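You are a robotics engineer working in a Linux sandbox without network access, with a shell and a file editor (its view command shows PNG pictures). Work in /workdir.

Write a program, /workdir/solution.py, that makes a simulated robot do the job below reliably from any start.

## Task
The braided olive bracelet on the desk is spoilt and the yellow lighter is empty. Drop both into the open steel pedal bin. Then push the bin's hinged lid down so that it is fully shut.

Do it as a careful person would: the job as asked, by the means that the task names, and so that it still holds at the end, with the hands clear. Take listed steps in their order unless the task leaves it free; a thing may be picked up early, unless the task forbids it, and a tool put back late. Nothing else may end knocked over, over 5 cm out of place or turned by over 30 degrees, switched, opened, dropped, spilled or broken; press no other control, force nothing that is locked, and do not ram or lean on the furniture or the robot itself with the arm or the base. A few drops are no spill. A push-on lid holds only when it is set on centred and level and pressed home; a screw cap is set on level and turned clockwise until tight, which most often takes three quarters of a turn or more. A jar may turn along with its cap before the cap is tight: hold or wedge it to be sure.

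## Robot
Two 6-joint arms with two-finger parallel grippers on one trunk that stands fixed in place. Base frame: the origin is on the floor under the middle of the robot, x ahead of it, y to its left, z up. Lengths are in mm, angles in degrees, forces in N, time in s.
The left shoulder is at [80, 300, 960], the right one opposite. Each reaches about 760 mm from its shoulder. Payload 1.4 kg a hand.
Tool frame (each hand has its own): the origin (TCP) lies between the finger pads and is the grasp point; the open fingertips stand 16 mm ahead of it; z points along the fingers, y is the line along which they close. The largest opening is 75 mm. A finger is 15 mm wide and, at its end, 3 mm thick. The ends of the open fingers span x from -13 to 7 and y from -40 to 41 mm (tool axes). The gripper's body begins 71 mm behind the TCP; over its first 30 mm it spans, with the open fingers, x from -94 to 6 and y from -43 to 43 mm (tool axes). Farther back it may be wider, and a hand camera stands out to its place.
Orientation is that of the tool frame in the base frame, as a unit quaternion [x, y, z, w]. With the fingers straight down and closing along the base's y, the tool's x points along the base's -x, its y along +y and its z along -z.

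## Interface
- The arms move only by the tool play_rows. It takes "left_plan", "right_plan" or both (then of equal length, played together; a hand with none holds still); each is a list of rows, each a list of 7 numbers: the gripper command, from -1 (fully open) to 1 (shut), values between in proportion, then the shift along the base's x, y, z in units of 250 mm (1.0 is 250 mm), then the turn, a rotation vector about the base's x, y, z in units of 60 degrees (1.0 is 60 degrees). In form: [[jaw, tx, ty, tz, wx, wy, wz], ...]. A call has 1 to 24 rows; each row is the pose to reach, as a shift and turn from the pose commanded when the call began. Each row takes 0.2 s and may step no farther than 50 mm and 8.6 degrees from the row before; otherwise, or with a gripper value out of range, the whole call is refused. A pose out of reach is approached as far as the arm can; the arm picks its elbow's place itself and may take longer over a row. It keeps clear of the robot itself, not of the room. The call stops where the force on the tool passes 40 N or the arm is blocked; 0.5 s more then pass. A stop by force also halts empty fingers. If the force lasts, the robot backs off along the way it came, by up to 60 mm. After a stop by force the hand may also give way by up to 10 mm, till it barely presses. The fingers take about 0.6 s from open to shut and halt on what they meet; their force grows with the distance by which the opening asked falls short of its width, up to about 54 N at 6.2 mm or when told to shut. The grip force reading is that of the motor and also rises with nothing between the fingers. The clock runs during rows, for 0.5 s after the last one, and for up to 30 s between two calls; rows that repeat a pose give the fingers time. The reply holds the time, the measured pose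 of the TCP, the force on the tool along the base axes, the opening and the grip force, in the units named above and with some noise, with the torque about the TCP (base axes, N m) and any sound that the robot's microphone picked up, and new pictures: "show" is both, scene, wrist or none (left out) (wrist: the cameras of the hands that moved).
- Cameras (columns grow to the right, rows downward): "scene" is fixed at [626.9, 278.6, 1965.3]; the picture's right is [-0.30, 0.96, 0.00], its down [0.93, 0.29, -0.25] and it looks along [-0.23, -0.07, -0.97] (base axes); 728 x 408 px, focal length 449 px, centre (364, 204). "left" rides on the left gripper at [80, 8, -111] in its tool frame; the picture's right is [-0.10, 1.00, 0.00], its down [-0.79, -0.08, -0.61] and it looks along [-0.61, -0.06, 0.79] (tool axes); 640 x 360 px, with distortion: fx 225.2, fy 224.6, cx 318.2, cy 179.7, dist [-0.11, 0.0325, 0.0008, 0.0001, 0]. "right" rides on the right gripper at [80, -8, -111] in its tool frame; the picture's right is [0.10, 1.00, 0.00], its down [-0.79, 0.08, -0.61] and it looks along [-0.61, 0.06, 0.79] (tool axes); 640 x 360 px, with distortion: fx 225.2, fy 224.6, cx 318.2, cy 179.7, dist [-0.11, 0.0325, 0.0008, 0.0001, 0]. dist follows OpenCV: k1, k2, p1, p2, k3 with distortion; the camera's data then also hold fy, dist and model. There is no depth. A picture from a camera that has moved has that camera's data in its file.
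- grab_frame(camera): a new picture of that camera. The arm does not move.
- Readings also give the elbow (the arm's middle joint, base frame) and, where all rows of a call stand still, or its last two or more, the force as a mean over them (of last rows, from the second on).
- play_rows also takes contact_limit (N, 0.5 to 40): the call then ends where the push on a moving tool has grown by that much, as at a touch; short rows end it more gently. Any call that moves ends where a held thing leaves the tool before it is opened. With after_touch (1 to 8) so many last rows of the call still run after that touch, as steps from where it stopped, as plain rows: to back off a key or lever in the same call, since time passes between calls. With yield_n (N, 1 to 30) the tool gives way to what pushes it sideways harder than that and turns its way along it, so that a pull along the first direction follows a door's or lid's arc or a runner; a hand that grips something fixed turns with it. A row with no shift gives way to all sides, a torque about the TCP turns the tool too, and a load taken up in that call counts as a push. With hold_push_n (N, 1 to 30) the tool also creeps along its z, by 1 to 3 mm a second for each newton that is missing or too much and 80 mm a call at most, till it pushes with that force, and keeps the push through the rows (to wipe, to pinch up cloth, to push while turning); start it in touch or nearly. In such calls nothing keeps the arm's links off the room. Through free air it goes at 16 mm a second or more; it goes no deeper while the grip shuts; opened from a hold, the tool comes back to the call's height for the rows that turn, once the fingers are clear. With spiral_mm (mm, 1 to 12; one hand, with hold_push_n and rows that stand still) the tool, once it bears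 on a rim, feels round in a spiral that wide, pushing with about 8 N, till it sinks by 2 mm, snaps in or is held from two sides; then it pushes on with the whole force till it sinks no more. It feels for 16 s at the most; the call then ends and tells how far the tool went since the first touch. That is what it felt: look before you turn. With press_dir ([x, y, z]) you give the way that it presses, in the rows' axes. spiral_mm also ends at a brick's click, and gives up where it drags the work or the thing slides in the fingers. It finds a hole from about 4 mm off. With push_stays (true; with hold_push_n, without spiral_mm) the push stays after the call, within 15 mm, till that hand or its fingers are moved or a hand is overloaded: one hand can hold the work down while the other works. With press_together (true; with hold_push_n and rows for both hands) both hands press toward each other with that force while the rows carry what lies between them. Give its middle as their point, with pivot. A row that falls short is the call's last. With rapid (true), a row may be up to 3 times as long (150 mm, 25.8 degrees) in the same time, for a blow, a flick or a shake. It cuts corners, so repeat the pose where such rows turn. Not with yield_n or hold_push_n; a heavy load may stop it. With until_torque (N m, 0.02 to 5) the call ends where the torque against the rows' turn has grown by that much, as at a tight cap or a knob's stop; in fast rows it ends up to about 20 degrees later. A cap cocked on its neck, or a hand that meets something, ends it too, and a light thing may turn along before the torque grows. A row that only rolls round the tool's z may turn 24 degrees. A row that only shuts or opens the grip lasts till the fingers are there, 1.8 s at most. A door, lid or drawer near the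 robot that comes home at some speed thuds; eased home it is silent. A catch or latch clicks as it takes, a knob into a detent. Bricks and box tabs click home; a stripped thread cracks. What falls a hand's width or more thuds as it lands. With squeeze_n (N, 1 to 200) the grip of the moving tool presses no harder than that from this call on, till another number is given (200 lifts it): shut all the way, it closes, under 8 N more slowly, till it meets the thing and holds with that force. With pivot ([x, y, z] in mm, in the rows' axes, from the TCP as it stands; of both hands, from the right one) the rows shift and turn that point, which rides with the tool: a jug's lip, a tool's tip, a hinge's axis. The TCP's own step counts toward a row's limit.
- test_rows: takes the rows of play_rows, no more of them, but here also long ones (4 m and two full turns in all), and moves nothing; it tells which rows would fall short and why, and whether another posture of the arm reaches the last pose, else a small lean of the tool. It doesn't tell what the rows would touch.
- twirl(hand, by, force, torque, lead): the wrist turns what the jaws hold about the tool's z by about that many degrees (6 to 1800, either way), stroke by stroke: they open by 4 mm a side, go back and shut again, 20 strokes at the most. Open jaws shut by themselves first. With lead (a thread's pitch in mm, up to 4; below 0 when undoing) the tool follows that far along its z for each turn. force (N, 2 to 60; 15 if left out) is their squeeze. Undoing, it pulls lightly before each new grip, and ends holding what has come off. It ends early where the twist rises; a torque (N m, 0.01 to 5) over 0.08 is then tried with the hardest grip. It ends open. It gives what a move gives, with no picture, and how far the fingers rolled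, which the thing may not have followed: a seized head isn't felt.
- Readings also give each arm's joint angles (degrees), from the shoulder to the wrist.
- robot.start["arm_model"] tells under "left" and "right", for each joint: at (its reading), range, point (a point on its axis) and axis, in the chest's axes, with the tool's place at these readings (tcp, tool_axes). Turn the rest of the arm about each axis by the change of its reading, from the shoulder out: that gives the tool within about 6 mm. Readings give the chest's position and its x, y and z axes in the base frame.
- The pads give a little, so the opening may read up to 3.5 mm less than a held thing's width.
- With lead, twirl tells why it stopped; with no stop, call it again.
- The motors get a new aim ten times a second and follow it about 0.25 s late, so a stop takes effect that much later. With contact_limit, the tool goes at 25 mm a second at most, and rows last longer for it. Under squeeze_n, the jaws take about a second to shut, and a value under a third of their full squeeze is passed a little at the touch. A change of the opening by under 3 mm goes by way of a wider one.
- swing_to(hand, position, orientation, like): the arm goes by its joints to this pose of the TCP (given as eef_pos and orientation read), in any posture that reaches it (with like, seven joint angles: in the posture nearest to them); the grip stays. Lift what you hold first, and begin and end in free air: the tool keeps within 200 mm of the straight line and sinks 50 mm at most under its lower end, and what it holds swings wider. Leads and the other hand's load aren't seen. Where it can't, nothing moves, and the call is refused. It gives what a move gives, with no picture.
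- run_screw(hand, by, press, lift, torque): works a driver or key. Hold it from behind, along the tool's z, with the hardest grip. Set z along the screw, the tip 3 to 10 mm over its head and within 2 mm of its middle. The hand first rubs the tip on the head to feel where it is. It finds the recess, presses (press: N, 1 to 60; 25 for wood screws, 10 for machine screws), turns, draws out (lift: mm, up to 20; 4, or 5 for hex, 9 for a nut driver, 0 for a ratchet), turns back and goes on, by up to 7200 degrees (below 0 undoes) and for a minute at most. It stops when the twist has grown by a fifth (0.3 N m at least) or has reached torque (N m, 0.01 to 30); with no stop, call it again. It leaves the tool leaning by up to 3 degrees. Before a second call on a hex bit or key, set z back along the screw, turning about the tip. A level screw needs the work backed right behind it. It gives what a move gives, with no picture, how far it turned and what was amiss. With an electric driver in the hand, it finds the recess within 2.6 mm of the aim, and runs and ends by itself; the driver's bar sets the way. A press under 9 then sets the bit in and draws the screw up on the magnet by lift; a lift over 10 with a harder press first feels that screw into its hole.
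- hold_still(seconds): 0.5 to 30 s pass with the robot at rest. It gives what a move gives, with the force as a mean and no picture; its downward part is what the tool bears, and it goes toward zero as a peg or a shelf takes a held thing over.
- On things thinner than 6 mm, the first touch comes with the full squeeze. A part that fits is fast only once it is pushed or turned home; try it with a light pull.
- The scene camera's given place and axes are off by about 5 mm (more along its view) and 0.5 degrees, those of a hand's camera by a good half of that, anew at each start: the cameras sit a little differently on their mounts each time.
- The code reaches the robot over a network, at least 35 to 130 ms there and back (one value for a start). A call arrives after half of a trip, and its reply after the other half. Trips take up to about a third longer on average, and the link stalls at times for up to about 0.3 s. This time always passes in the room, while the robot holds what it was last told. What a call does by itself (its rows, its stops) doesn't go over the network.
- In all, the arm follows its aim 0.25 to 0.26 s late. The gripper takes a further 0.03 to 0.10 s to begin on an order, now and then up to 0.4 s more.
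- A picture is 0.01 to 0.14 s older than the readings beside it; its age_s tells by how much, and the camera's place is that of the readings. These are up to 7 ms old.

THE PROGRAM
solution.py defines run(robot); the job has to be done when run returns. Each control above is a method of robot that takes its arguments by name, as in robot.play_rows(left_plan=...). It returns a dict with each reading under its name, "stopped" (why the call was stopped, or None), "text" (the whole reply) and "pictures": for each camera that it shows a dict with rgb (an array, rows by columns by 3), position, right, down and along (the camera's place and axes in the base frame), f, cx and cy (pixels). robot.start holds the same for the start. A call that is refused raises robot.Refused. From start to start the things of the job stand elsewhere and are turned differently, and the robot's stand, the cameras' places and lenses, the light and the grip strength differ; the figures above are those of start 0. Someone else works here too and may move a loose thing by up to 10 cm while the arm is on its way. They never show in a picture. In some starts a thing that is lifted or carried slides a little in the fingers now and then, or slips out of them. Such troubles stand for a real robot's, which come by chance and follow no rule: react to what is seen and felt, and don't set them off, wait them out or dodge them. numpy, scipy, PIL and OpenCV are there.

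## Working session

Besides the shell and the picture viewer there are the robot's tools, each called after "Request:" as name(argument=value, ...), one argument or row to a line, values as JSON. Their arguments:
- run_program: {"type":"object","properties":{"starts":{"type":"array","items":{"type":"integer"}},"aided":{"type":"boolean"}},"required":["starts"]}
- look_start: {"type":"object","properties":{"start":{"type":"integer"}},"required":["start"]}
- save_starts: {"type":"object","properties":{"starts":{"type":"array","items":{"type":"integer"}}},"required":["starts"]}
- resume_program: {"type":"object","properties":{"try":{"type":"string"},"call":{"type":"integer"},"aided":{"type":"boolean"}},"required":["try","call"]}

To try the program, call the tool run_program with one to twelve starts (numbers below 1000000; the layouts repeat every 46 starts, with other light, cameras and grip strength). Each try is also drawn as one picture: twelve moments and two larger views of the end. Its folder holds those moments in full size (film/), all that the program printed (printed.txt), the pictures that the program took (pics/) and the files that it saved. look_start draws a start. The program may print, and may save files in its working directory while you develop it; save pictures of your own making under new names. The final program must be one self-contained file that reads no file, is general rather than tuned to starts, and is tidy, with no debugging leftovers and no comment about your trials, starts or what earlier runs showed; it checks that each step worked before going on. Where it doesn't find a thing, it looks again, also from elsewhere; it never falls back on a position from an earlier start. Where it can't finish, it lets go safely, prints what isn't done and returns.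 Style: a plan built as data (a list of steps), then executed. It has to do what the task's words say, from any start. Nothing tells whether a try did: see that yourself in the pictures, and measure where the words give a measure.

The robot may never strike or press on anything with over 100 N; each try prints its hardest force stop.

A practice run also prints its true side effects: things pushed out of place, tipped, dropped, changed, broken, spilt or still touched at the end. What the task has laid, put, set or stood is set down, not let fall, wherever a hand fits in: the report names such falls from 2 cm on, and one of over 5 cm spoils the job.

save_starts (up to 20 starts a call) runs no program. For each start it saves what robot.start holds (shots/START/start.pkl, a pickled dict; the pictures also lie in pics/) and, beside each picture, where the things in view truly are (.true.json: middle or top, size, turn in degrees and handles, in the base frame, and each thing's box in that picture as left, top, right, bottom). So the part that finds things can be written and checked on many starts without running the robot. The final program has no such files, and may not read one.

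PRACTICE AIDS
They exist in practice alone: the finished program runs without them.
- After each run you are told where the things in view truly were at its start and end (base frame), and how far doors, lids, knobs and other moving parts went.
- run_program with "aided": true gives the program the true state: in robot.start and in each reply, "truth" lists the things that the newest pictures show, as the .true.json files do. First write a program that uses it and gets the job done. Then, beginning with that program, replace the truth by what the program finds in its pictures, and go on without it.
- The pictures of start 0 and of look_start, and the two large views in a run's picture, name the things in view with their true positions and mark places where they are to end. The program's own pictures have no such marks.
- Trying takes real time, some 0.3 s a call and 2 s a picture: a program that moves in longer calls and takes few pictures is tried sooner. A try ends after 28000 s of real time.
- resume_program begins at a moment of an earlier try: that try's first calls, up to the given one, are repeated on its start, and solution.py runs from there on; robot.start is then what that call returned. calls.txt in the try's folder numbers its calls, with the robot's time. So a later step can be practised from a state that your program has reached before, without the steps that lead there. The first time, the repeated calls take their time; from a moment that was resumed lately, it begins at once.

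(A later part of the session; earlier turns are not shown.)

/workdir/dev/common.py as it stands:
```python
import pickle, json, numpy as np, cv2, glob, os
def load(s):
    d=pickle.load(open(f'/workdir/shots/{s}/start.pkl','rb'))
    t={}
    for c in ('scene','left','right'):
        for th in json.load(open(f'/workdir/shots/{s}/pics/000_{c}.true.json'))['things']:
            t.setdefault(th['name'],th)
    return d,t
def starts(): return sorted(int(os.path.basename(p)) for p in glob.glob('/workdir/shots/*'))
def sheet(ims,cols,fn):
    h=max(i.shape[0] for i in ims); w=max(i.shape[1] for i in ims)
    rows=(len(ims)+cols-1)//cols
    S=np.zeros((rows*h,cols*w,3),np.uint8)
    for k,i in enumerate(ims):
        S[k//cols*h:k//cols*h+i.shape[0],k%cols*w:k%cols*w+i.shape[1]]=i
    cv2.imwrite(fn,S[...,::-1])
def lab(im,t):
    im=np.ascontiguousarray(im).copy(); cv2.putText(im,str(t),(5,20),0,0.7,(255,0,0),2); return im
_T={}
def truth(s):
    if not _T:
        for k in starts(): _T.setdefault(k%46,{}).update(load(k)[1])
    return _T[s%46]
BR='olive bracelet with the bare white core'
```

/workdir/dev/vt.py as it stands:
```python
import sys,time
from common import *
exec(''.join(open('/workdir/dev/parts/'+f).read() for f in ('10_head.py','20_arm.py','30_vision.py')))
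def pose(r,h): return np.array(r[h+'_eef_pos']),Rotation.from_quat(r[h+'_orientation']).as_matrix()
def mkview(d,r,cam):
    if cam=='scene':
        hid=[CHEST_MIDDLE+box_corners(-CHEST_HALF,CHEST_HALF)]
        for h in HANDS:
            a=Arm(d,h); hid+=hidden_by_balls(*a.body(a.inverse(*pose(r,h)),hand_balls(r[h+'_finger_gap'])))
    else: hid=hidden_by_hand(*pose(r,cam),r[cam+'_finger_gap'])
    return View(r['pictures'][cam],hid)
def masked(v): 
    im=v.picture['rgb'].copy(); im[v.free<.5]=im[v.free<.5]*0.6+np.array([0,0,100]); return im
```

```bash
cd /workdir; for s in 0 1; do echo == $s; grep -v "shut_lid" runs/010_start$s/printed.txt | cut -c1-170 | head -120; done
```

```text
== 0
  #1 grab_frame {'camera': 'scene'} view<find_bin
     see bin [517.0, 247.0, 825.0] 0 1.03
  #2 t=3 l n=8 travel<rest<find_bin [252, 494, 991] gap 75.1 F[3, 4, 2]  []
  #3 grab_frame {'camera': 'scene'} view<find_bin
     see bin [518.0, 247.0, 825.0] 0 1.06
     see spool [234.0, 698.0, 886.0] 0 0.68
Done: find the open bin.
  #4 grab_frame {'camera': 'scene'} view<desk_spots<throw_away
  #5 grab_frame {'camera': 'scene'} view<look_for<throw_away
     see bracelet [171.0, 478.0, 762.0] 80 0.49
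     grasp left [214.0, 497.0, 766.0] az -254 lean 6 cant 0 skew 0 gap 43 [57.0, 19.0, 123.0, 34.0, 5.0, -49.0] room 53
  #6 t=6 r n=4 travel<rest<take_turn [293, -299, 961] gap 75.1 F[4, 0, 1]  []
  #7 t=9 l n=11 travel<hover_over<pick_up [217, 486, 892] gap 43.0 F[1, 1, 0]  []
  #8 grab_frame {'camera': 'left'} view<hover_over<pick_up
     see bracelet [139.0, 567.0, 762.0] 23 1.14
     grasp left [85.0, 563.0, 766.0] az 89 lean -12 cant 0 skew 0 gap 43 [86.0, 37.0, 98.0, 57.0, -1.0, -3.0] room 57
  #9 t=12 l n=5 travel<hover_over<pick_up [81, 581, 892] gap 43.0 F[0, -6, -1]  []
  #10 grab_frame {'camera': 'left'} view<hover_over<pick_up
     see bracelet [129.0, 557.0, 762.0] 32 1.06
     grasp left [78.0, 561.0, 768.0] az 76 lean -11 cant -5 skew 0 gap 43 [86.0, 37.0, 98.0, 58.0, -3.0, 11.0] room 56
  #11 t=14 l n=4 move<settle<close_in [78, 561, 810] gap 43.0 F[-1, 2, 2]  []
  #12 grab_frame {'camera': 'left'} view<misfit<close_in
     see bracelet [129.0, 557.0, 762.0] 17 1.15
  #13 t=17 l n=11 move<touch_down<close_in [77, 563, 773] gap 42.8 F[0, -2, 11]  []
  #14 grab_frame {'camera': 'left'} view<misfit<close_in
     see bracelet [129.0, 560.0, 762.0] 31 1.18
  #15 t=19 l n=2 set_fingers<pick_up<throw_away [68, 565, 771] gap 7.4 F[-1, 2, 11]  []
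  #16 t=20 l n=4 move<withdraw<pick_up [75, 554, 791] gap 6.7 F[0, 1, -2]  []
  #17 t=22 l n=5 move<withdraw<pick_up [76, 584, 892] gap 6.5 F[0, -2, -2]  []
  #18 t=28 l n=18 travel<carry_to_bin<throw_away [454, 272, 917] gap 6.5 F[4, 1, 1]  []
  #19 grab_frame {'camera': 'left'} view<carry_to_bin<throw_away
  #20 t=29 l n=2 set_fingers<carry_to_bin<throw_away [455, 272, 917] gap 75.1 F[-3, -1, 0]  []
  #21 grab_frame {'camera': 'left'} view<carry_to_bin<throw_away
olive bracelet released [514. 264. 907.] None lean 1.0
Done: drop the olive bracelet into the bin.
  #22 grab_frame {'camera': 'scene'} view<desk_spots<throw_away
  #23 grab_frame {'camera': 'scene'} view<look_for<throw_away
     see lighter [226.0, 412.0, 757.0] 311 1.36
     grasp left [232.0, 406.0, 769.0] az -49 lean -20 cant -5 skew 0 gap 56 [9.0, 28.0, 121.0, 48.0, 15.0, 57.0] room 42
  #24 t=36 l n=20 travel<hover_over<pick_up [272, 377, 890] gap 56.0 F[5, -2, 0]  []
  #25 t=37 l n=1 travel<hover_over<pick_up [264, 384, 894] gap 56.0 F[6, -1, -1]  []
  #26 grab_frame {'camera': 'left'} view<hover_over<pick_up
     see lighter [222.0, 404.0, 757.0] 309 1.55
     grasp left [228.0, 397.0, 767.0] az -50 lean -23 cant -3 skew 0 gap 56 [4.0, 28.0, 124.0, 45.0, 18.0, 53.0] room 34
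  #27 t=39 l n=5 move<settle<close_in [228, 397, 797] gap 56.0 F[-1, 0, 2]  []
  #28 grab_frame {'camera': 'left'} view<misfit<close_in
     see lighter [224.0, 400.0, 757.0] 309 1.49
  #29 t=42 l n=8 move<touch_down<close_in [228, 396, 770] gap 55.8 F[0, -1, 10]  []
  #30 grab_frame {'camera': 'left'} view<misfit<close_in
     see lighter [236.0, 386.0, 757.0] 128 1.41
  #31 t=43 l n=2 set_fingers<pick_up<throw_away [236, 401, 769] gap 23.4 F[2, 1, 7]  []
  #32 t=44 l n=3 move<withdraw<pick_up [228, 396, 784] gap 23.4 F[2, -1, -4]  []
  #33 t=46 l n=5 move<withdraw<pick_up [255, 367, 890] gap 23.4 F[-1, 1, -3]  []
  #34 t=48 l n=10 travel<carry_to_bin<throw_away [524, 273, 950] gap 23.4 F[-12, 2, -5]  []
  #35 grab_frame {'camera': 'left'} view<carry_to_bin<throw_away
  #36 t=50 l n=2 set_fingers<carry_to_bin<throw_away [526, 271, 949] gap 74.9 F[1, 0, 2]  ['heard:thud']
  #37 grab_frame {'camera': 'left'} view<carry_to_bin<throw_away
yellow lighter released [519. 264. 938.] thud lean 11.0
Done: drop the yellow lighter into the bin.
  #38 t=54 l n=19 travel<rest<clear_hands [223, 461, 956] gap 74.9 F[4, 3, 3]  []
     see bin [518.0, 247.0, 825.0] 0 1.06
lid touch [ 2. 12. 10.] None
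  #49 t=77 r n=2 move<settle<travel [286, -304, 958] gap 0.0 F[-1, -2, -3]  []
     see bin [518.0, 247.0, 825.0] 0 0.00
lid touch [ 3. 11. 11.] None
  #60 t=100 r n=2 move<settle<travel [287, -305, 957] gap 0.0 F[1, -2, -2]  []
     see bin [518.0, 247.0, 825.0] 0 0.00
lid touch [ 2. 14.  9.] None
  #71 t=122 r n=2 move<settle<travel [285, -302, 958] gap 0.0 F[0, -1, -3]  []
Stopped: the lid does not stay shut.
Not done: push the bin's lid shut; take the hands clear.
cpu 11
== 1
  #1 grab_frame {'camera': 'scene'} view<find_bin
     see bin [543.0, -193.0, 825.0] 0 1.29
  #2 grab_frame {'camera': 'scene'} view<find_bin
     see bin [543.0, -193.0, 825.0] 0 1.29
     see spool [658.0, 324.0, 886.0] 0 0.49
Done: find the open bin.
  #3 grab_frame {'camera': 'scene'} view<desk_spots<throw_away
  #4 grab_frame {'camera': 'scene'} view<look_for<throw_away
     see bracelet [625.0, 466.0, 762.0] 135 0.94
     grasp left [583.0, 502.0, 766.0] az 45 lean 24 cant 0 skew 0 gap 43 [20.0, 67.0, 36.0, 55.0, 10.0, -23.0] room 59
  #5 t=4 r n=6 travel<rest<take_turn [258, -415, 957] gap 75.0 F[-1, 1, -3]  []
  #6 t=6 l n=9 travel<hover_over<pick_up [555, 475, 896] gap 43.0 F[-12, -4, -3]  []
  #7 grab_frame {'camera': 'left'} view<hover_over<pick_up
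     see bracelet [605.0, 454.0, 762.0] 143 1.13
     grasp left [559.0, 485.0, 766.0] az 53 lean 18 cant 0 skew 0 gap 43 [20.0, 65.0, 38.0, 61.0, 10.0, -32.0] room 62
  #8 t=8 l n=4 move<settle<close_in [561, 483, 808] gap 43.0 F[-9, -3, 0]  []
  #9 grab_frame {'camera': 'left'} view<misfit<close_in
     see bracelet [608.0, 457.0, 762.0] 143 1.12
  #10 t=11 l n=11 move<touch_down<close_in [562, 483, 765] gap 43.0 F[-1, 0, 4]  []
  #11 grab_frame {'camera': 'left'} view<misfit<close_in
     see bracelet [611.0, 462.0, 762.0] 37 1.16
  #12 t=12 l n=2 set_fingers<pick_up<throw_away [557, 487, 765] gap 7.3 F[-6, -2, 6]  []
  #13 t=14 l n=5 move<withdraw<pick_up [552, 483, 781] gap 6.6 F[0, 0, -2]  []
  #14 t=15 l n=5 move<withdraw<pick_up [546, 464, 896] gap 6.4 F[10, 3, 1]  []
  #15 t=23 l n=20 travel<carry_to_bin<throw_away [575, -54, 942] gap 6.4 F[-11, 8, -2]  []
  #16 t=24 l n=3 travel<carry_to_bin<throw_away [547, -132, 906] gap 6.4 F[-8, 7, -1]  []
  #17 grab_frame {'camera': 'left'} view<carry_to_bin<throw_away
  #18 t=26 l n=2 set_fingers<carry_to_bin<throw_away [546, -132, 905] gap 74.9 F[0, 0, 0]  []
  #19 grab_frame {'camera': 'left'} view<carry_to_bin<throw_away
olive bracelet released [ 552. -179.  927.] None lean 49.0
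Done: drop the olive bracelet into the bin.
  #20 grab_frame {'camera': 'scene'} view<desk_spots<throw_away
  #21 grab_frame {'camera': 'scene'} view<look_for<throw_away
     see lighter [668.0, 70.0, 757.0] 54 0.74
     grasp left [664.0, 74.0, 770.0] az 9 lean 41 cant -6 skew -45 gap 75 [-23.0, 75.0, 26.0, 39.0, 17.0, -28.0] room 47
  #22 t=30 l n=6 travel<hover_over<pick_up [580, 65, 888] gap 74.9 F[11, -6, 0]  []
  #23 grab_frame {'camera': 'left'} view<hover_over<pick_up
     see lighter [648.0, 71.0, 757.0] 51 1.35
     grasp left [645.0, 73.0, 768.0] az 16 lean 41 cant -3 skew -35 gap 75 [-25.0, 73.0, 30.0, 42.0, 24.0, -35.0] room 49
  #24 t=31 l n=5 move<settle<close_in [642, 72, 807] gap 74.9 F[-14, 7, 0]  []
  #25 t=32 l n=1 move<settle<close_in [646, 73, 796] gap 74.9 F[-12, 7, 1]  []
  #26 grab_frame {'camera': 'left'} view<misfit<close_in
     see lighter [651.0, 70.0, 757.0] 46 1.30
  #27 t=34 l n=8 move<touch_down<close_in [643, 75, 770] gap 74.9 F[10, -7, -2] stopped in row 6 (left hand): the force on the tool changed by as much as was asked; the c
  #28 grab_frame {'camera': 'left'} view<misfit<close_in
     see lighter [652.0, 72.0, 757.0] 43 1.09
  #29 t=36 l n=2 set_fingers<pick_up<throw_away [644, 75, 770] gap 23.2 F[5, -3, 0]  []
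  #30 t=37 l n=3 move<withdraw<pick_up [640, 78, 785] gap 23.2 F[2, -2, -3]  []
  #31 t=39 l n=6 move<withdraw<pick_up [571, 53, 901] gap 0.0 F[0, -1, 0] stopped in row 6 (left hand): the held thing left the tool; the commanded pose is now the measur
  #32 grab_frame {'camera': 'left'} view<carry_to_bin<throw_away
  #33 t=40 l n=2 set_fingers<carry_to_bin<throw_away [572, 54, 901] gap 75.0 F[-3, 2, 1]  []
  #34 grab_frame {'camera': 'left'} view<carry_to_bin<throw_away
yellow lighter slipped [573.  51. 888.] None lean 43.0
  #35 grab_frame {'camera': 'scene'} view<desk_spots<throw_away
  #36 grab_frame {'camera': 'scene'} view<look_for<throw_away
     see lighter [667.0, 109.0, 757.0] 26 0.21
  #37 t=44 l n=9 travel<look_at<look_for [356, 172, 1081] gap 75.0 F[0, 0, 0]  []
  #38 grab_frame {'camera': 'left'} view<look_at<look_for
  #39 grab_frame {'camera': 'scene'} view<look_for<throw_away
     see lighter [628.0, 86.0, 757.0] 26 0.45
     grasp left [627.0, 87.0, 766.0] az 11 lean 36 cant 0 skew -15 gap 62 [-24.0, 71.0, 32.0, 46.0, 20.0, -29.0] room 53
  #40 t=48 l n=9 travel<hover_over<pick_up [552, 78, 894] gap 62.0 F[-5, 4, 1]  []
  #41 grab_frame {'camera': 'left'} view<hover_over<pick_up
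     see lighter [622.0, 86.0, 757.0] 23 0.83
     grasp left [621.0, 87.0, 766.0] az 13 lean 36 cant 0 skew -10 gap 59 [-24.0, 70.0, 34.0, 46.0, 21.0, -32.0] room 55
  #42 t=50 l n=5 move<settle<close_in [620, 83, 796] gap 60.1 F[-13, 5, 0]  []
  #43 grab_frame {'camera': 'left'} view<misfit<close_in
     see lighter [637.0, 91.0, 757.0] 26 0.93
  #44 t=51 l n=1 move<settle<close_in [640, 91, 797] gap 60.1 F[-7, 3, 1]  []
  #45 t=51 l n=1 move<settle<close_in [633, 94, 787] gap 60.1 F[8, -4, 0]  []
  #46 t=52 l n=1 move<settle<close_in [634, 91, 792] gap 60.1 F[-14, 6, -1]  []
  #47 grab_frame {'camera': 'left'} view<misfit<close_in
     see lighter [630.0, 94.0, 757.0] 35 1.11
  #48 t=53 l n=1 move<settle<close_in [626, 97, 784] gap 60.1 F[2, -1, -1]  []
  #49 t=54 l n=1 move<settle<close_in [631, 94, 798] gap 60.1 F[6, -2, -1]  []
  #50 grab_frame {'camera': 'left'} view<misfit<close_in
     see lighter [637.0, 88.0, 757.0] 26 1.10
  #51 t=55 l n=1 move<settle<close_in [642, 88, 812] gap 60.1 F[-3, 2, 1]  []
  #52 t=56 l n=1 move<settle<close_in [632, 91, 786] gap 60.1 F[10, -4, 0]  []
  #53 t=56 l n=1 move<settle<close_in [635, 90, 790] gap 60.1 F[2, 0, 0]  []
  #54 grab_frame {'camera': 'left'} view<misfit<close_in
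     see lighter [632.0, 95.0, 757.0] 35 1.10
  #55 t=58 l n=7 move<touch_down<close_in [631, 94, 763] gap 60.1 F[11, -6, 2]  []
  #56 grab_frame {'camera': 'left'} view<misfit<close_in
     see lighter [653.0, 91.0, 757.0] 34 1.01
  #57 t=60 l n=4 move<withdraw<pick_up [627, 96, 777] gap 60.1 F[-5, 3, -2]  []
  #58 t=62 l n=6 move<withdraw<pick_up [558, 70, 899] gap 60.1 F[9, -5, 0]  []
Trying again: the yellow lighter is not between the fingers.
  #59 grab_frame {'camera': 'scene'} view<desk_spots<throw_away
  #60 grab_frame {'camera': 'scene'} view<look_for<throw_away
     see lighter [466.0, -34.0, 757.0] 26 0.22
  #61 t=65 l n=9 travel<look_at<look_for [375, 193, 1108] gap 60.1 F[3, -2, 4]  []
  #62 grab_frame {'camera': 'left'} view<look_at<look_for
  #63 grab_frame {'camera': 'scene'} view<look_for<throw_away
     see lighter [628.0, 86.0, 757.0] 26 0.46
     grasp left [627.0, 87.0, 768.0] az 16 lean 35 cant -3 skew -10 gap 59 [-24.0, 70.0, 33.0, 46.0, 20.0, -35.0] room 55
  #64 t=69 l n=9 travel<hover_over<pick_up [553, 76, 896] gap 60.1 F[-9, 6, -2]  []
  #65 grab_frame {'camera': 'left'} view<hover_over<pick_up
     see lighter [623.0, 87.0, 757.0] 26 0.79
     grasp left [622.0, 88.0, 766.0] az 11 lean 36 cant 0 skew -15 gap 62 [-24.0, 69.0, 36.0, 45.0, 20.0, -30.0] room 56
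  #66 t=71 l n=5 move<settle<close_in [621, 86, 797] gap 62.0 F[-11, 5, 1]  []
  #67 grab_frame {'camera': 'left'} view<misfit<close_in
     see lighter [630.0, 98.0, 757.0] 34 1.07
  #68 t=72 l n=1 move<settle<close_in [629, 100, 794] gap 62.0 F[-8, 3, 1]  []
  #69 grab_frame {'camera': 'left'} view<misfit<close_in
     see lighter [636.0, 88.0, 757.0] 23 1.12
  #70 t=73 l n=1 move<settle<close_in [640, 91, 797] gap 62.0 F[-4, 3, 0]  []
  #71 t=74 l n=1 move<settle<close_in [636, 87, 795] gap 62.0 F[2, 0, 1]  []
  #72 grab_frame {'camera': 'left'} view<misfit<close_in
     see lighter [635.0, 86.0, 757.0] 26 1.12
  #73 t=76 l n=8 move<touch_down<close_in [633, 87, 763] gap 62.0 F[0, 1, 2]  []
  #74 grab_frame {'camera': 'left'} view<misfit<close_in
     see lighter [651.0, 90.0, 757.0] 23 0.94
  #75 t=78 l n=2 set_fingers<pick_up<throw_away [634, 87, 762] gap 10.6 F[-1, 1, 3]  []
  #76 t=79 l n=4 move<withdraw<pick_up [627, 91, 768] gap 10.6 F[8, -3, -3]  []
  #77 t=81 l n=6 move<withdraw<pick_up [556, 71, 896] gap 10.5 F[13, -6, 0]  []
  #78 t=84 l n=11 travel<carry_to_bin<throw_away [550, -171, 941] gap 10.5 F[-13, 10, -2]  []
  #79 grab_frame {'camera': 'left'} view<carry_to_bin<throw_away
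  #80 t=86 l n=2 set_fingers<carry_to_bin<throw_away [550, -173, 943] gap 74.8 F[-6, 5, -1]  ['heard:thud']
  #81 grab_frame {'camera': 'left'} view<carry_to_bin<throw_away
```

```bash
cd /workdir; for s in 5 26; do echo == $s; grep -v "shut_lid" runs/010_start$s/printed.txt | cut -c1-170 | head -100; done
```

```text
== 5
  #1 grab_frame {'camera': 'scene'} view<find_bin
     see bin [671.0, -109.0, 825.0] 0 1.21
  #2 grab_frame {'camera': 'scene'} view<find_bin
     see bin [671.0, -109.0, 825.0] 0 1.21
     see spool [170.0, 74.0, 886.0] 0 0.04
Done: find the open bin.
  #3 grab_frame {'camera': 'scene'} view<desk_spots<throw_away
  #4 grab_frame {'camera': 'scene'} view<look_for<throw_away
     see bracelet [625.0, -8.0, 762.0] 37 0.16
  #5 t=3 l n=4 travel<rest<take_turn [330, 300, 986] gap 74.9 F[-1, -1, -3]  []
  #6 t=5 r n=7 travel<look_at<look_for [336, -312, 1080] gap 74.9 F[0, 1, -2]  []
  #7 grab_frame {'camera': 'right'} view<look_at<look_for
  #8 grab_frame {'camera': 'scene'} view<look_for<throw_away
     see bracelet [627.0, -8.0, 762.0] 28 0.17
     see bracelet [360.0, -118.0, 762.0] 120 0.12
  #9 t=7 r n=3 travel<rest<take_turn [330, -302, 996] gap 74.9 F[4, -1, 3]  []
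  #10 t=9 l n=3 travel<look_at<look_for [337, 264, 1085] gap 74.9 F[2, 1, 2]  []
  #11 grab_frame {'camera': 'left'} view<look_at<look_for
  #12 grab_frame {'camera': 'scene'} view<look_for<throw_away
     see bracelet [626.0, -8.0, 762.0] 28 0.16
     see bracelet [638.0, 9.0, 762.0] 131 0.15
  #13 t=11 l n=4 travel<look_at<look_for [314, 364, 1030] gap 74.9 F[1, -2, 2]  []
  #14 grab_frame {'camera': 'left'} view<look_at<look_for
  #15 grab_frame {'camera': 'scene'} view<look_for<throw_away
     see bracelet [291.0, 294.0, 762.0] 114 0.65
  #16 grab_frame {'camera': 'scene'} view<look_for<note_spool
     see spool [170.0, 74.0, 886.0] 0 0.04
  #17 t=14 l n=4 travel<look_at<look_for [405, 292, 1023] gap 74.9 F[-7, 1, -4]  []
  #18 grab_frame {'camera': 'left'} view<look_at<look_for
  #19 grab_frame {'camera': 'scene'} view<look_for<note_spool
     see spool [170.0, 75.0, 886.0] 0 0.05
     see spool [372.0, 326.0, 886.0] 0 0.69
     grasp left [256.0, 263.0, 766.0] az -72 lean -24 cant 0 skew -15 gap 48 [-32.0, 32.0, 117.0, 50.0, 16.0, 39.0] room 44
  #20 t=19 l n=14 travel<hover_over<pick_up [268, 226, 891] gap 49.0 F[-2, 3, 1]  []
  #21 grab_frame {'camera': 'left'} view<hover_over<pick_up
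     see bracelet [275.0, 278.0, 762.0] 123 0.96
     grasp left [245.0, 243.0, 768.0] az -63 lean -17 cant -5 skew -15 gap 48 [-30.0, 30.0, 115.0, 53.0, 6.0, 34.0] room 52
  #22 t=22 l n=4 move<settle<close_in [247, 242, 810] gap 49.0 F[0, -1, 2]  []
  #23 grab_frame {'camera': 'left'} view<misfit<close_in
     see bracelet [273.0, 279.0, 762.0] 126 0.99
  #24 t=24 l n=10 move<touch_down<close_in [246, 242, 770] gap 49.0 F[-1, -2, 10]  []
  #25 grab_frame {'camera': 'left'} view<misfit<close_in
     see bracelet [273.0, 278.0, 762.0] 126 1.02
  #26 t=26 l n=2 set_fingers<pick_up<throw_away [253, 245, 768] gap 6.5 F[0, -1, 7]  []
  #27 t=28 l n=5 move<withdraw<pick_up [241, 246, 796] gap 5.8 F[1, 1, -2]  []
  #28 t=29 l n=5 move<withdraw<pick_up [264, 222, 892] gap 5.8 F[1, 0, -2]  []
  #29 t=37 l n=20 travel<carry_to_bin<throw_away [634, -82, 946] gap 5.8 F[-15, 9, -2]  []
  #30 grab_frame {'camera': 'left'} view<carry_to_bin<throw_away
  #31 t=40 l n=2 set_fingers<carry_to_bin<throw_away [634, -84, 946] gap 74.9 F[-2, 2, 0]  ['heard:thud']
  #32 grab_frame {'camera': 'left'} view<carry_to_bin<throw_away
olive bracelet released [667. -95. 964.] thud lean 50.0
Done: drop the olive bracelet into the bin.
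  #33 grab_frame {'camera': 'scene'} view<desk_spots<throw_away
  #34 grab_frame {'camera': 'scene'} view<look_for<throw_away
     see lighter [368.0, 314.0, 757.0] 277 0.16
  #35 t=46 l n=20 travel<rest<take_turn [393, 265, 968] gap 74.9 F[1, 0, 0]  []
  #36 t=48 l n=5 travel<rest<take_turn [290, 301, 961] gap 74.9 F[0, -2, 0]  []
  #37 t=49 r n=6 travel<look_at<look_for [385, -159, 1105] gap 74.9 F[-2, -2, -4]  []
  #38 grab_frame {'camera': 'right'} view<look_at<look_for
  #39 grab_frame {'camera': 'scene'} view<look_for<throw_away
     see lighter [320.0, 142.0, 757.0] 214 0.61
     grasp left [316.0, 139.0, 766.0] az 29 lean -2 cant 0 skew -5 gap 57 [-24.0, 32.0, 104.0, 46.0, -2.0, -53.0] room 55
  #40 t=54 r n=7 travel<rest<take_turn [292, -298, 960] gap 74.9 F[3, 2, 0]  []
  #41 t=56 l n=6 travel<hover_over<pick_up [317, 148, 892] gap 58.0 F[-3, 2, 1]  []
  #42 grab_frame {'camera': 'left'} view<hover_over<pick_up
     see lighter [306.0, 126.0, 757.0] 214 1.66
     grasp left [303.0, 124.0, 766.0] az 34 lean -8 cant 0 skew 0 gap 56 [-24.0, 33.0, 104.0, 48.0, -8.0, -58.0] room 61
  #43 t=58 l n=5 move<settle<close_in [308, 121, 797] gap 55.8 F[2, 1, 1]  []
  #44 t=59 l n=1 move<settle<close_in [303, 123, 794] gap 55.8 F[-1, 0, 2]  []
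  #45 grab_frame {'camera': 'left'} view<misfit<close_in
     see lighter [305.0, 127.0, 757.0] 214 1.96
  #46 t=62 l n=8 move<touch_down<close_in [303, 124, 767] gap 55.8 F[-2, 2, 9]  []
  #47 grab_frame {'camera': 'left'} view<misfit<close_in
     see lighter [306.0, 127.0, 757.0] 214 2.26
  #48 t=63 l n=2 set_fingers<pick_up<throw_away [301, 125, 767] gap 23.4 F[-1, 2, 8]  []
  #49 t=64 l n=3 move<withdraw<pick_up [297, 127, 777] gap 23.4 F[1, 1, -3]  []
  #50 t=66 l n=5 move<withdraw<pick_up [315, 129, 891] gap 23.4 F[1, -2, -3]  []
  #51 t=73 l n=15 travel<carry_to_bin<throw_away [658, -90, 939] gap 23.4 F[-11, 7, -1]  []
  #52 grab_frame {'camera': 'left'} view<carry_to_bin<throw_away
  #53 t=75 l n=2 set_fingers<carry_to_bin<throw_away [659, -89, 939] gap 74.9 F[1, 0, 0]  ['heard:thud']
  #54 grab_frame {'camera': 'left'} view<carry_to_bin<throw_away
yellow lighter released [669. -90. 937.] thud lean 60.0
Done: drop the yellow lighter into the bin.
  #55 t=79 l n=17 travel<rest<clear_hands [297, 294, 959] gap 74.9 F[4, -1, 2]  []
     see bin [671.0, -109.0, 825.0] 0 1.20
lid touch [15. 16. 14.] None
  #66 t=104 r n=3 move<settle<travel [284, -304, 956] gap 0.0 F[0, -2, -1]  []
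     see bin [604.0, -148.0, 825.0] 0 0.06
lid touch [13. 14. 17.] None
  #77 t=128 r n=1 move<settle<travel [284, -303, 958] gap 0.0 F[0, -1, -1]  []
     see bin [604.0, -148.0, 825.0] 0 0.06
lid touch [13. 14. 17.] None
  #88 t=152 r n=1 move<settle<travel [284, -303, 957] gap 0.0 F[0, -1, -2]  []
Stopped: the lid does not stay shut.
Not done: push the bin's lid shut; take the hands clear.
cpu 26
== 26
  #1 grab_frame {'camera': 'scene'} view<find_bin
     see bin [483.0, -196.0, 825.0] 0 1.38
  #2 t=6 r n=20 travel<rest<find_bin [271, -476, 1014] gap 74.9 F[1, 1, 3]  []
  #3 t=7 r n=1 travel<rest<find_bin [251, -489, 989] gap 74.9 F[3, 0, 2]  []
  #4 grab_frame {'camera': 'scene'} view<find_bin
     see bin [481.0, -195.0, 825.0] 0 1.17
     see spool [398.0, 451.0, 886.0] 0 0.08
Done: find the open bin.
  #5 grab_frame {'camera': 'scene'} view<desk_spots<throw_away
  #6 grab_frame {'camera': 'scene'} view<look_for<throw_away
     see bracelet [478.0, 298.0, 762.0] 94 0.75
  #7 grab_frame {'camera': 'scene'} view<look_for<note_spool
     see spool [398.0, 451.0, 886.0] 0 0.08
  #8 t=10 l n=7 travel<look_at<look_for [440, 298, 1100] gap 74.9 F[5, 0, 4]  []
  #9 grab_frame {'camera': 'left'} view<look_at<look_for
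  #10 grab_frame {'camera': 'scene'} view<look_for<note_spool
     see spool [418.0, -79.0, 886.0] 0 0.04
     see spool [565.0, 309.0, 886.0] 0 0.40
     grasp left [460.0, 245.0, 768.0] az -4 lean 41 cant 5 skew 15 gap 48 [-11.0, 29.0, 120.0, -11.0, 8.0, -1.0] room 47
  #11 t=14 l n=7 travel<hover_over<pick_up [383, 245, 896] gap 48.8 F[6, 0, 0]  []
  #12 grab_frame {'camera': 'left'} view<hover_over<pick_up
     see bracelet [444.0, 291.0, 762.0] 68 0.70
     grasp left [419.0, 241.0, 768.0] az -22 lean 23 cant 5 skew 0 gap 43 [-11.0, 27.0, 112.0, 16.0, -0.0, 12.0] room 57
  #13 t=16 l n=4 travel<hover_over<pick_up [379, 247, 893] gap 42.9 F[-2, -1, -1]  []
  #14 grab_frame {'camera': 'left'} view<hover_over<pick_up
     see bracelet [450.0, 294.0, 762.0] 86 0.93
     grasp left [416.0, 255.0, 768.0] az -49 lean 11 cant 4 skew 0 gap 43 [-10.0, 31.0, 102.0, 34.0, -4.0, 40.0] room 60
  #15 t=18 l n=5 travel<hover_over<pick_up [400, 264, 895] gap 42.9 F[-4, 1, -1]  []
  #16 grab_frame {'camera': 'left'} view<hover_over<pick_up
     see bracelet [457.0, 296.0, 762.0] 89 1.06
     grasp left [412.0, 286.0, 768.0] az -82 lean -5 cant 5 skew 0 gap 43 [-12.0, 34.0, 100.0, 43.0, 7.0, 70.0] room 60
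  #17 t=21 l n=7 travel<hover_over<pick_up [406, 276, 892] gap 42.9 F[-3, 3, -1]  []
  #18 grab_frame {'camera': 'left'} view<hover_over<pick_up
     see bracelet [460.0, 296.0, 762.0] 89 1.01
     grasp left [416.0, 304.0, 766.0] az -99 lean -12 cant 0 skew 0 gap 43 [-12.0, 36.0, 100.0, 45.0, 12.0, 87.0] room 57
  #19 t=24 l n=4 move<settle<close_in [417, 301, 812] gap 42.9 F[0, -1, 2]  []
  #20 t=24 l n=1 move<settle<close_in [416, 305, 806] gap 42.9 F[0, 0, 1]  []
  #21 grab_frame {'camera': 'left'} view<misfit<close_in
     see bracelet [465.0, 299.0, 762.0] 89 0.90
  #22 t=27 l n=10 move<touch_down<close_in [420, 308, 763] gap 43.2 F[-5, -2, 7]  []
  #23 grab_frame {'camera': 'left'} view<misfit<close_in
     see bracelet [465.0, 297.0, 762.0] 89 0.94
  #24 t=29 l n=2 set_fingers<pick_up<throw_away [412, 309, 762] gap 6.9 F[-2, -3, 7]  []
  #25 t=30 l n=5 move<withdraw<pick_up [415, 310, 792] gap 5.9 F[2, -2, -3]  []
  #26 t=32 l n=5 move<withdraw<pick_up [414, 290, 891] gap 5.9 F[-4, 2, -2]  []
  #27 t=38 l n=17 travel<carry_to_bin<throw_away [453, -150, 910] gap 5.6 F[-9, 11, -3]  []
  #28 grab_frame {'camera': 'left'} view<carry_to_bin<throw_away
  #29 t=40 l n=2 set_fingers<carry_to_bin<throw_away [455, -154, 913] gap 74.9 F[-2, 1, 0]  ['heard:thud']
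  #30 grab_frame {'camera': 'left'} view<carry_to_bin<throw_away
olive bracelet released [ 492. -178.  936.] thud lean 31.0
Done: drop the olive bracelet into the bin.
  #31 grab_frame {'camera': 'scene'} view<desk_spots<throw_away
  #32 grab_frame {'camera': 'scene'} view<look_for<throw_away
     see lighter [518.0, 162.0, 757.0] 77 1.06
     grasp left [517.0, 163.0, 766.0] az -118 lean -24 cant 0 skew -15 gap 62 [-30.0, 59.0, 59.0, 62.0, 24.0, 88.0] room 57
  #33 t=46 l n=10 travel<hover_over<pick_up [496, 121, 892] gap 62.0 F[-5, 4, 1]  []
  #34 grab_frame {'camera': 'left'} view<hover_over<pick_up
     see lighter [509.0, 168.0, 757.0] 77 1.15
     grasp left [508.0, 169.0, 766.0] az -118 lean -24 cant 0 skew -15 gap 62 [-30.0, 57.0, 64.0, 60.0, 24.0, 88.0] room 54
  #35 t=48 l n=5 move<settle<close_in [509, 166, 797] gap 62.0 F[-2, 1, 3]  []
  #36 grab_frame {'camera': 'left'} view<misfit<close_in
     see lighter [515.0, 167.0, 757.0] 77 1.50
  #37 t=51 l n=8 move<touch_down<close_in [515, 168, 764] gap 62.0 F[0, -2, 4]  []
  #38 grab_frame {'camera': 'left'} view<misfit<close_in
     see lighter [518.0, 167.0, 757.0] 77 1.76
  #39 t=52 l n=2 set_fingers<pick_up<throw_away [517, 169, 763] gap 23.8 F[1, -1, 3]  []
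  #40 t=54 l n=4 move<withdraw<pick_up [512, 174, 775] gap 23.8 F[1, -2, -3]  []
  #41 t=55 l n=6 move<withdraw<pick_up [490, 133, 888] gap 23.8 F[-1, 2, -2]  []
  #42 t=61 l n=12 travel<carry_to_bin<throw_away [493, -176, 946] gap 23.4 F[-9, 13, -3]  []
  #43 t=62 l n=1 move<settle<travel [492, -178, 935] gap 23.4 F[0, 1, 2]  []
  #44 grab_frame {'camera': 'left'} view<carry_to_bin<throw_away
  #45 t=63 l n=2 set_fingers<carry_to_bin<throw_away [493, -180, 935] gap 74.6 F[0, 2, 0]  ['heard:thud']
  #46 grab_frame {'camera': 'left'} view<carry_to_bin<throw_away
yellow lighter released [ 490. -183.  931.] thud lean 40.0
Done: drop the yellow lighter into the bin.
  #47 t=68 l n=20 travel<rest<clear_hands [359, 263, 964] gap 74.6 F[3, -1, 1]  []
  #48 t=69 l n=4 travel<rest<clear_hands [290, 300, 960] gap 74.6 F[0, 0, 0]  []
     see bin [481.0, -195.0, 825.0] 0 1.15
lid touch [-1. -1. 11.] None
  #59 t=92 r n=1 move<settle<travel [218, -461, 957] gap 0.0 F[0, -2, -2]  []
     see bin [481.0, -195.0, 825.0] 0 0.00
lid touch [-1. -1. 11.] None
  #70 t=114 r n=1 move<settle<travel [219, -460, 957] gap 0.0 F[1, -3, 0]  []
     see bin [481.0, -195.0, 825.0] 0 0.00
lid touch [-1. -1. 10.] None
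  #81 t=136 r n=1 move<settle<travel [218, -460, 956] gap 0.0 F[-2, -1, -4]  []
Stopped: the lid does not stay shut.
Not done: push the bin's lid shut; take the hands clear.
cpu 19
```

```bash
cd /workdir/dev; cat > show.py <<'E'
import sys,pickle
from vt import *
# usage: show.py out cols run:idx run:idx ...
def pic(run,i):
    log=pickle.load(open(f'/workdir/runs/{run}/log.pkl','rb'))
    n,k,r=log[i]; cam=k['camera']; return log,r,cam
if __name__=='__main__':
    ims=[]
    for a in sys.argv[3:]:
        run,i=a.split(':'); log,r,cam=pic(run,int(i))
        im=r['pictures'][cam]['rgb']
        if len(sys.argv[1])>1 and sys.argv[1].endswith('g'): im=(255*(im/255.)**0.5).astype(np.uint8)
        ims.append(lab(im,a))
    sheet(ims,int(sys.argv[2]),f'/workdir/view/{sys.argv[1]}.png')
E
python3 show.py a 2 010_start0:5 010_start0:30 010_start1:26 010_start1:28 010_start1:41 010_start1:50 010_start1:56 010_start1:74
python3 show.py bg 2 010_start0:19 010_start0:21 010_start1:17 010_start1:19 010_start5:30 010_start5:32 010_start26:44 010_start26:46
```

```text
(no output)
```

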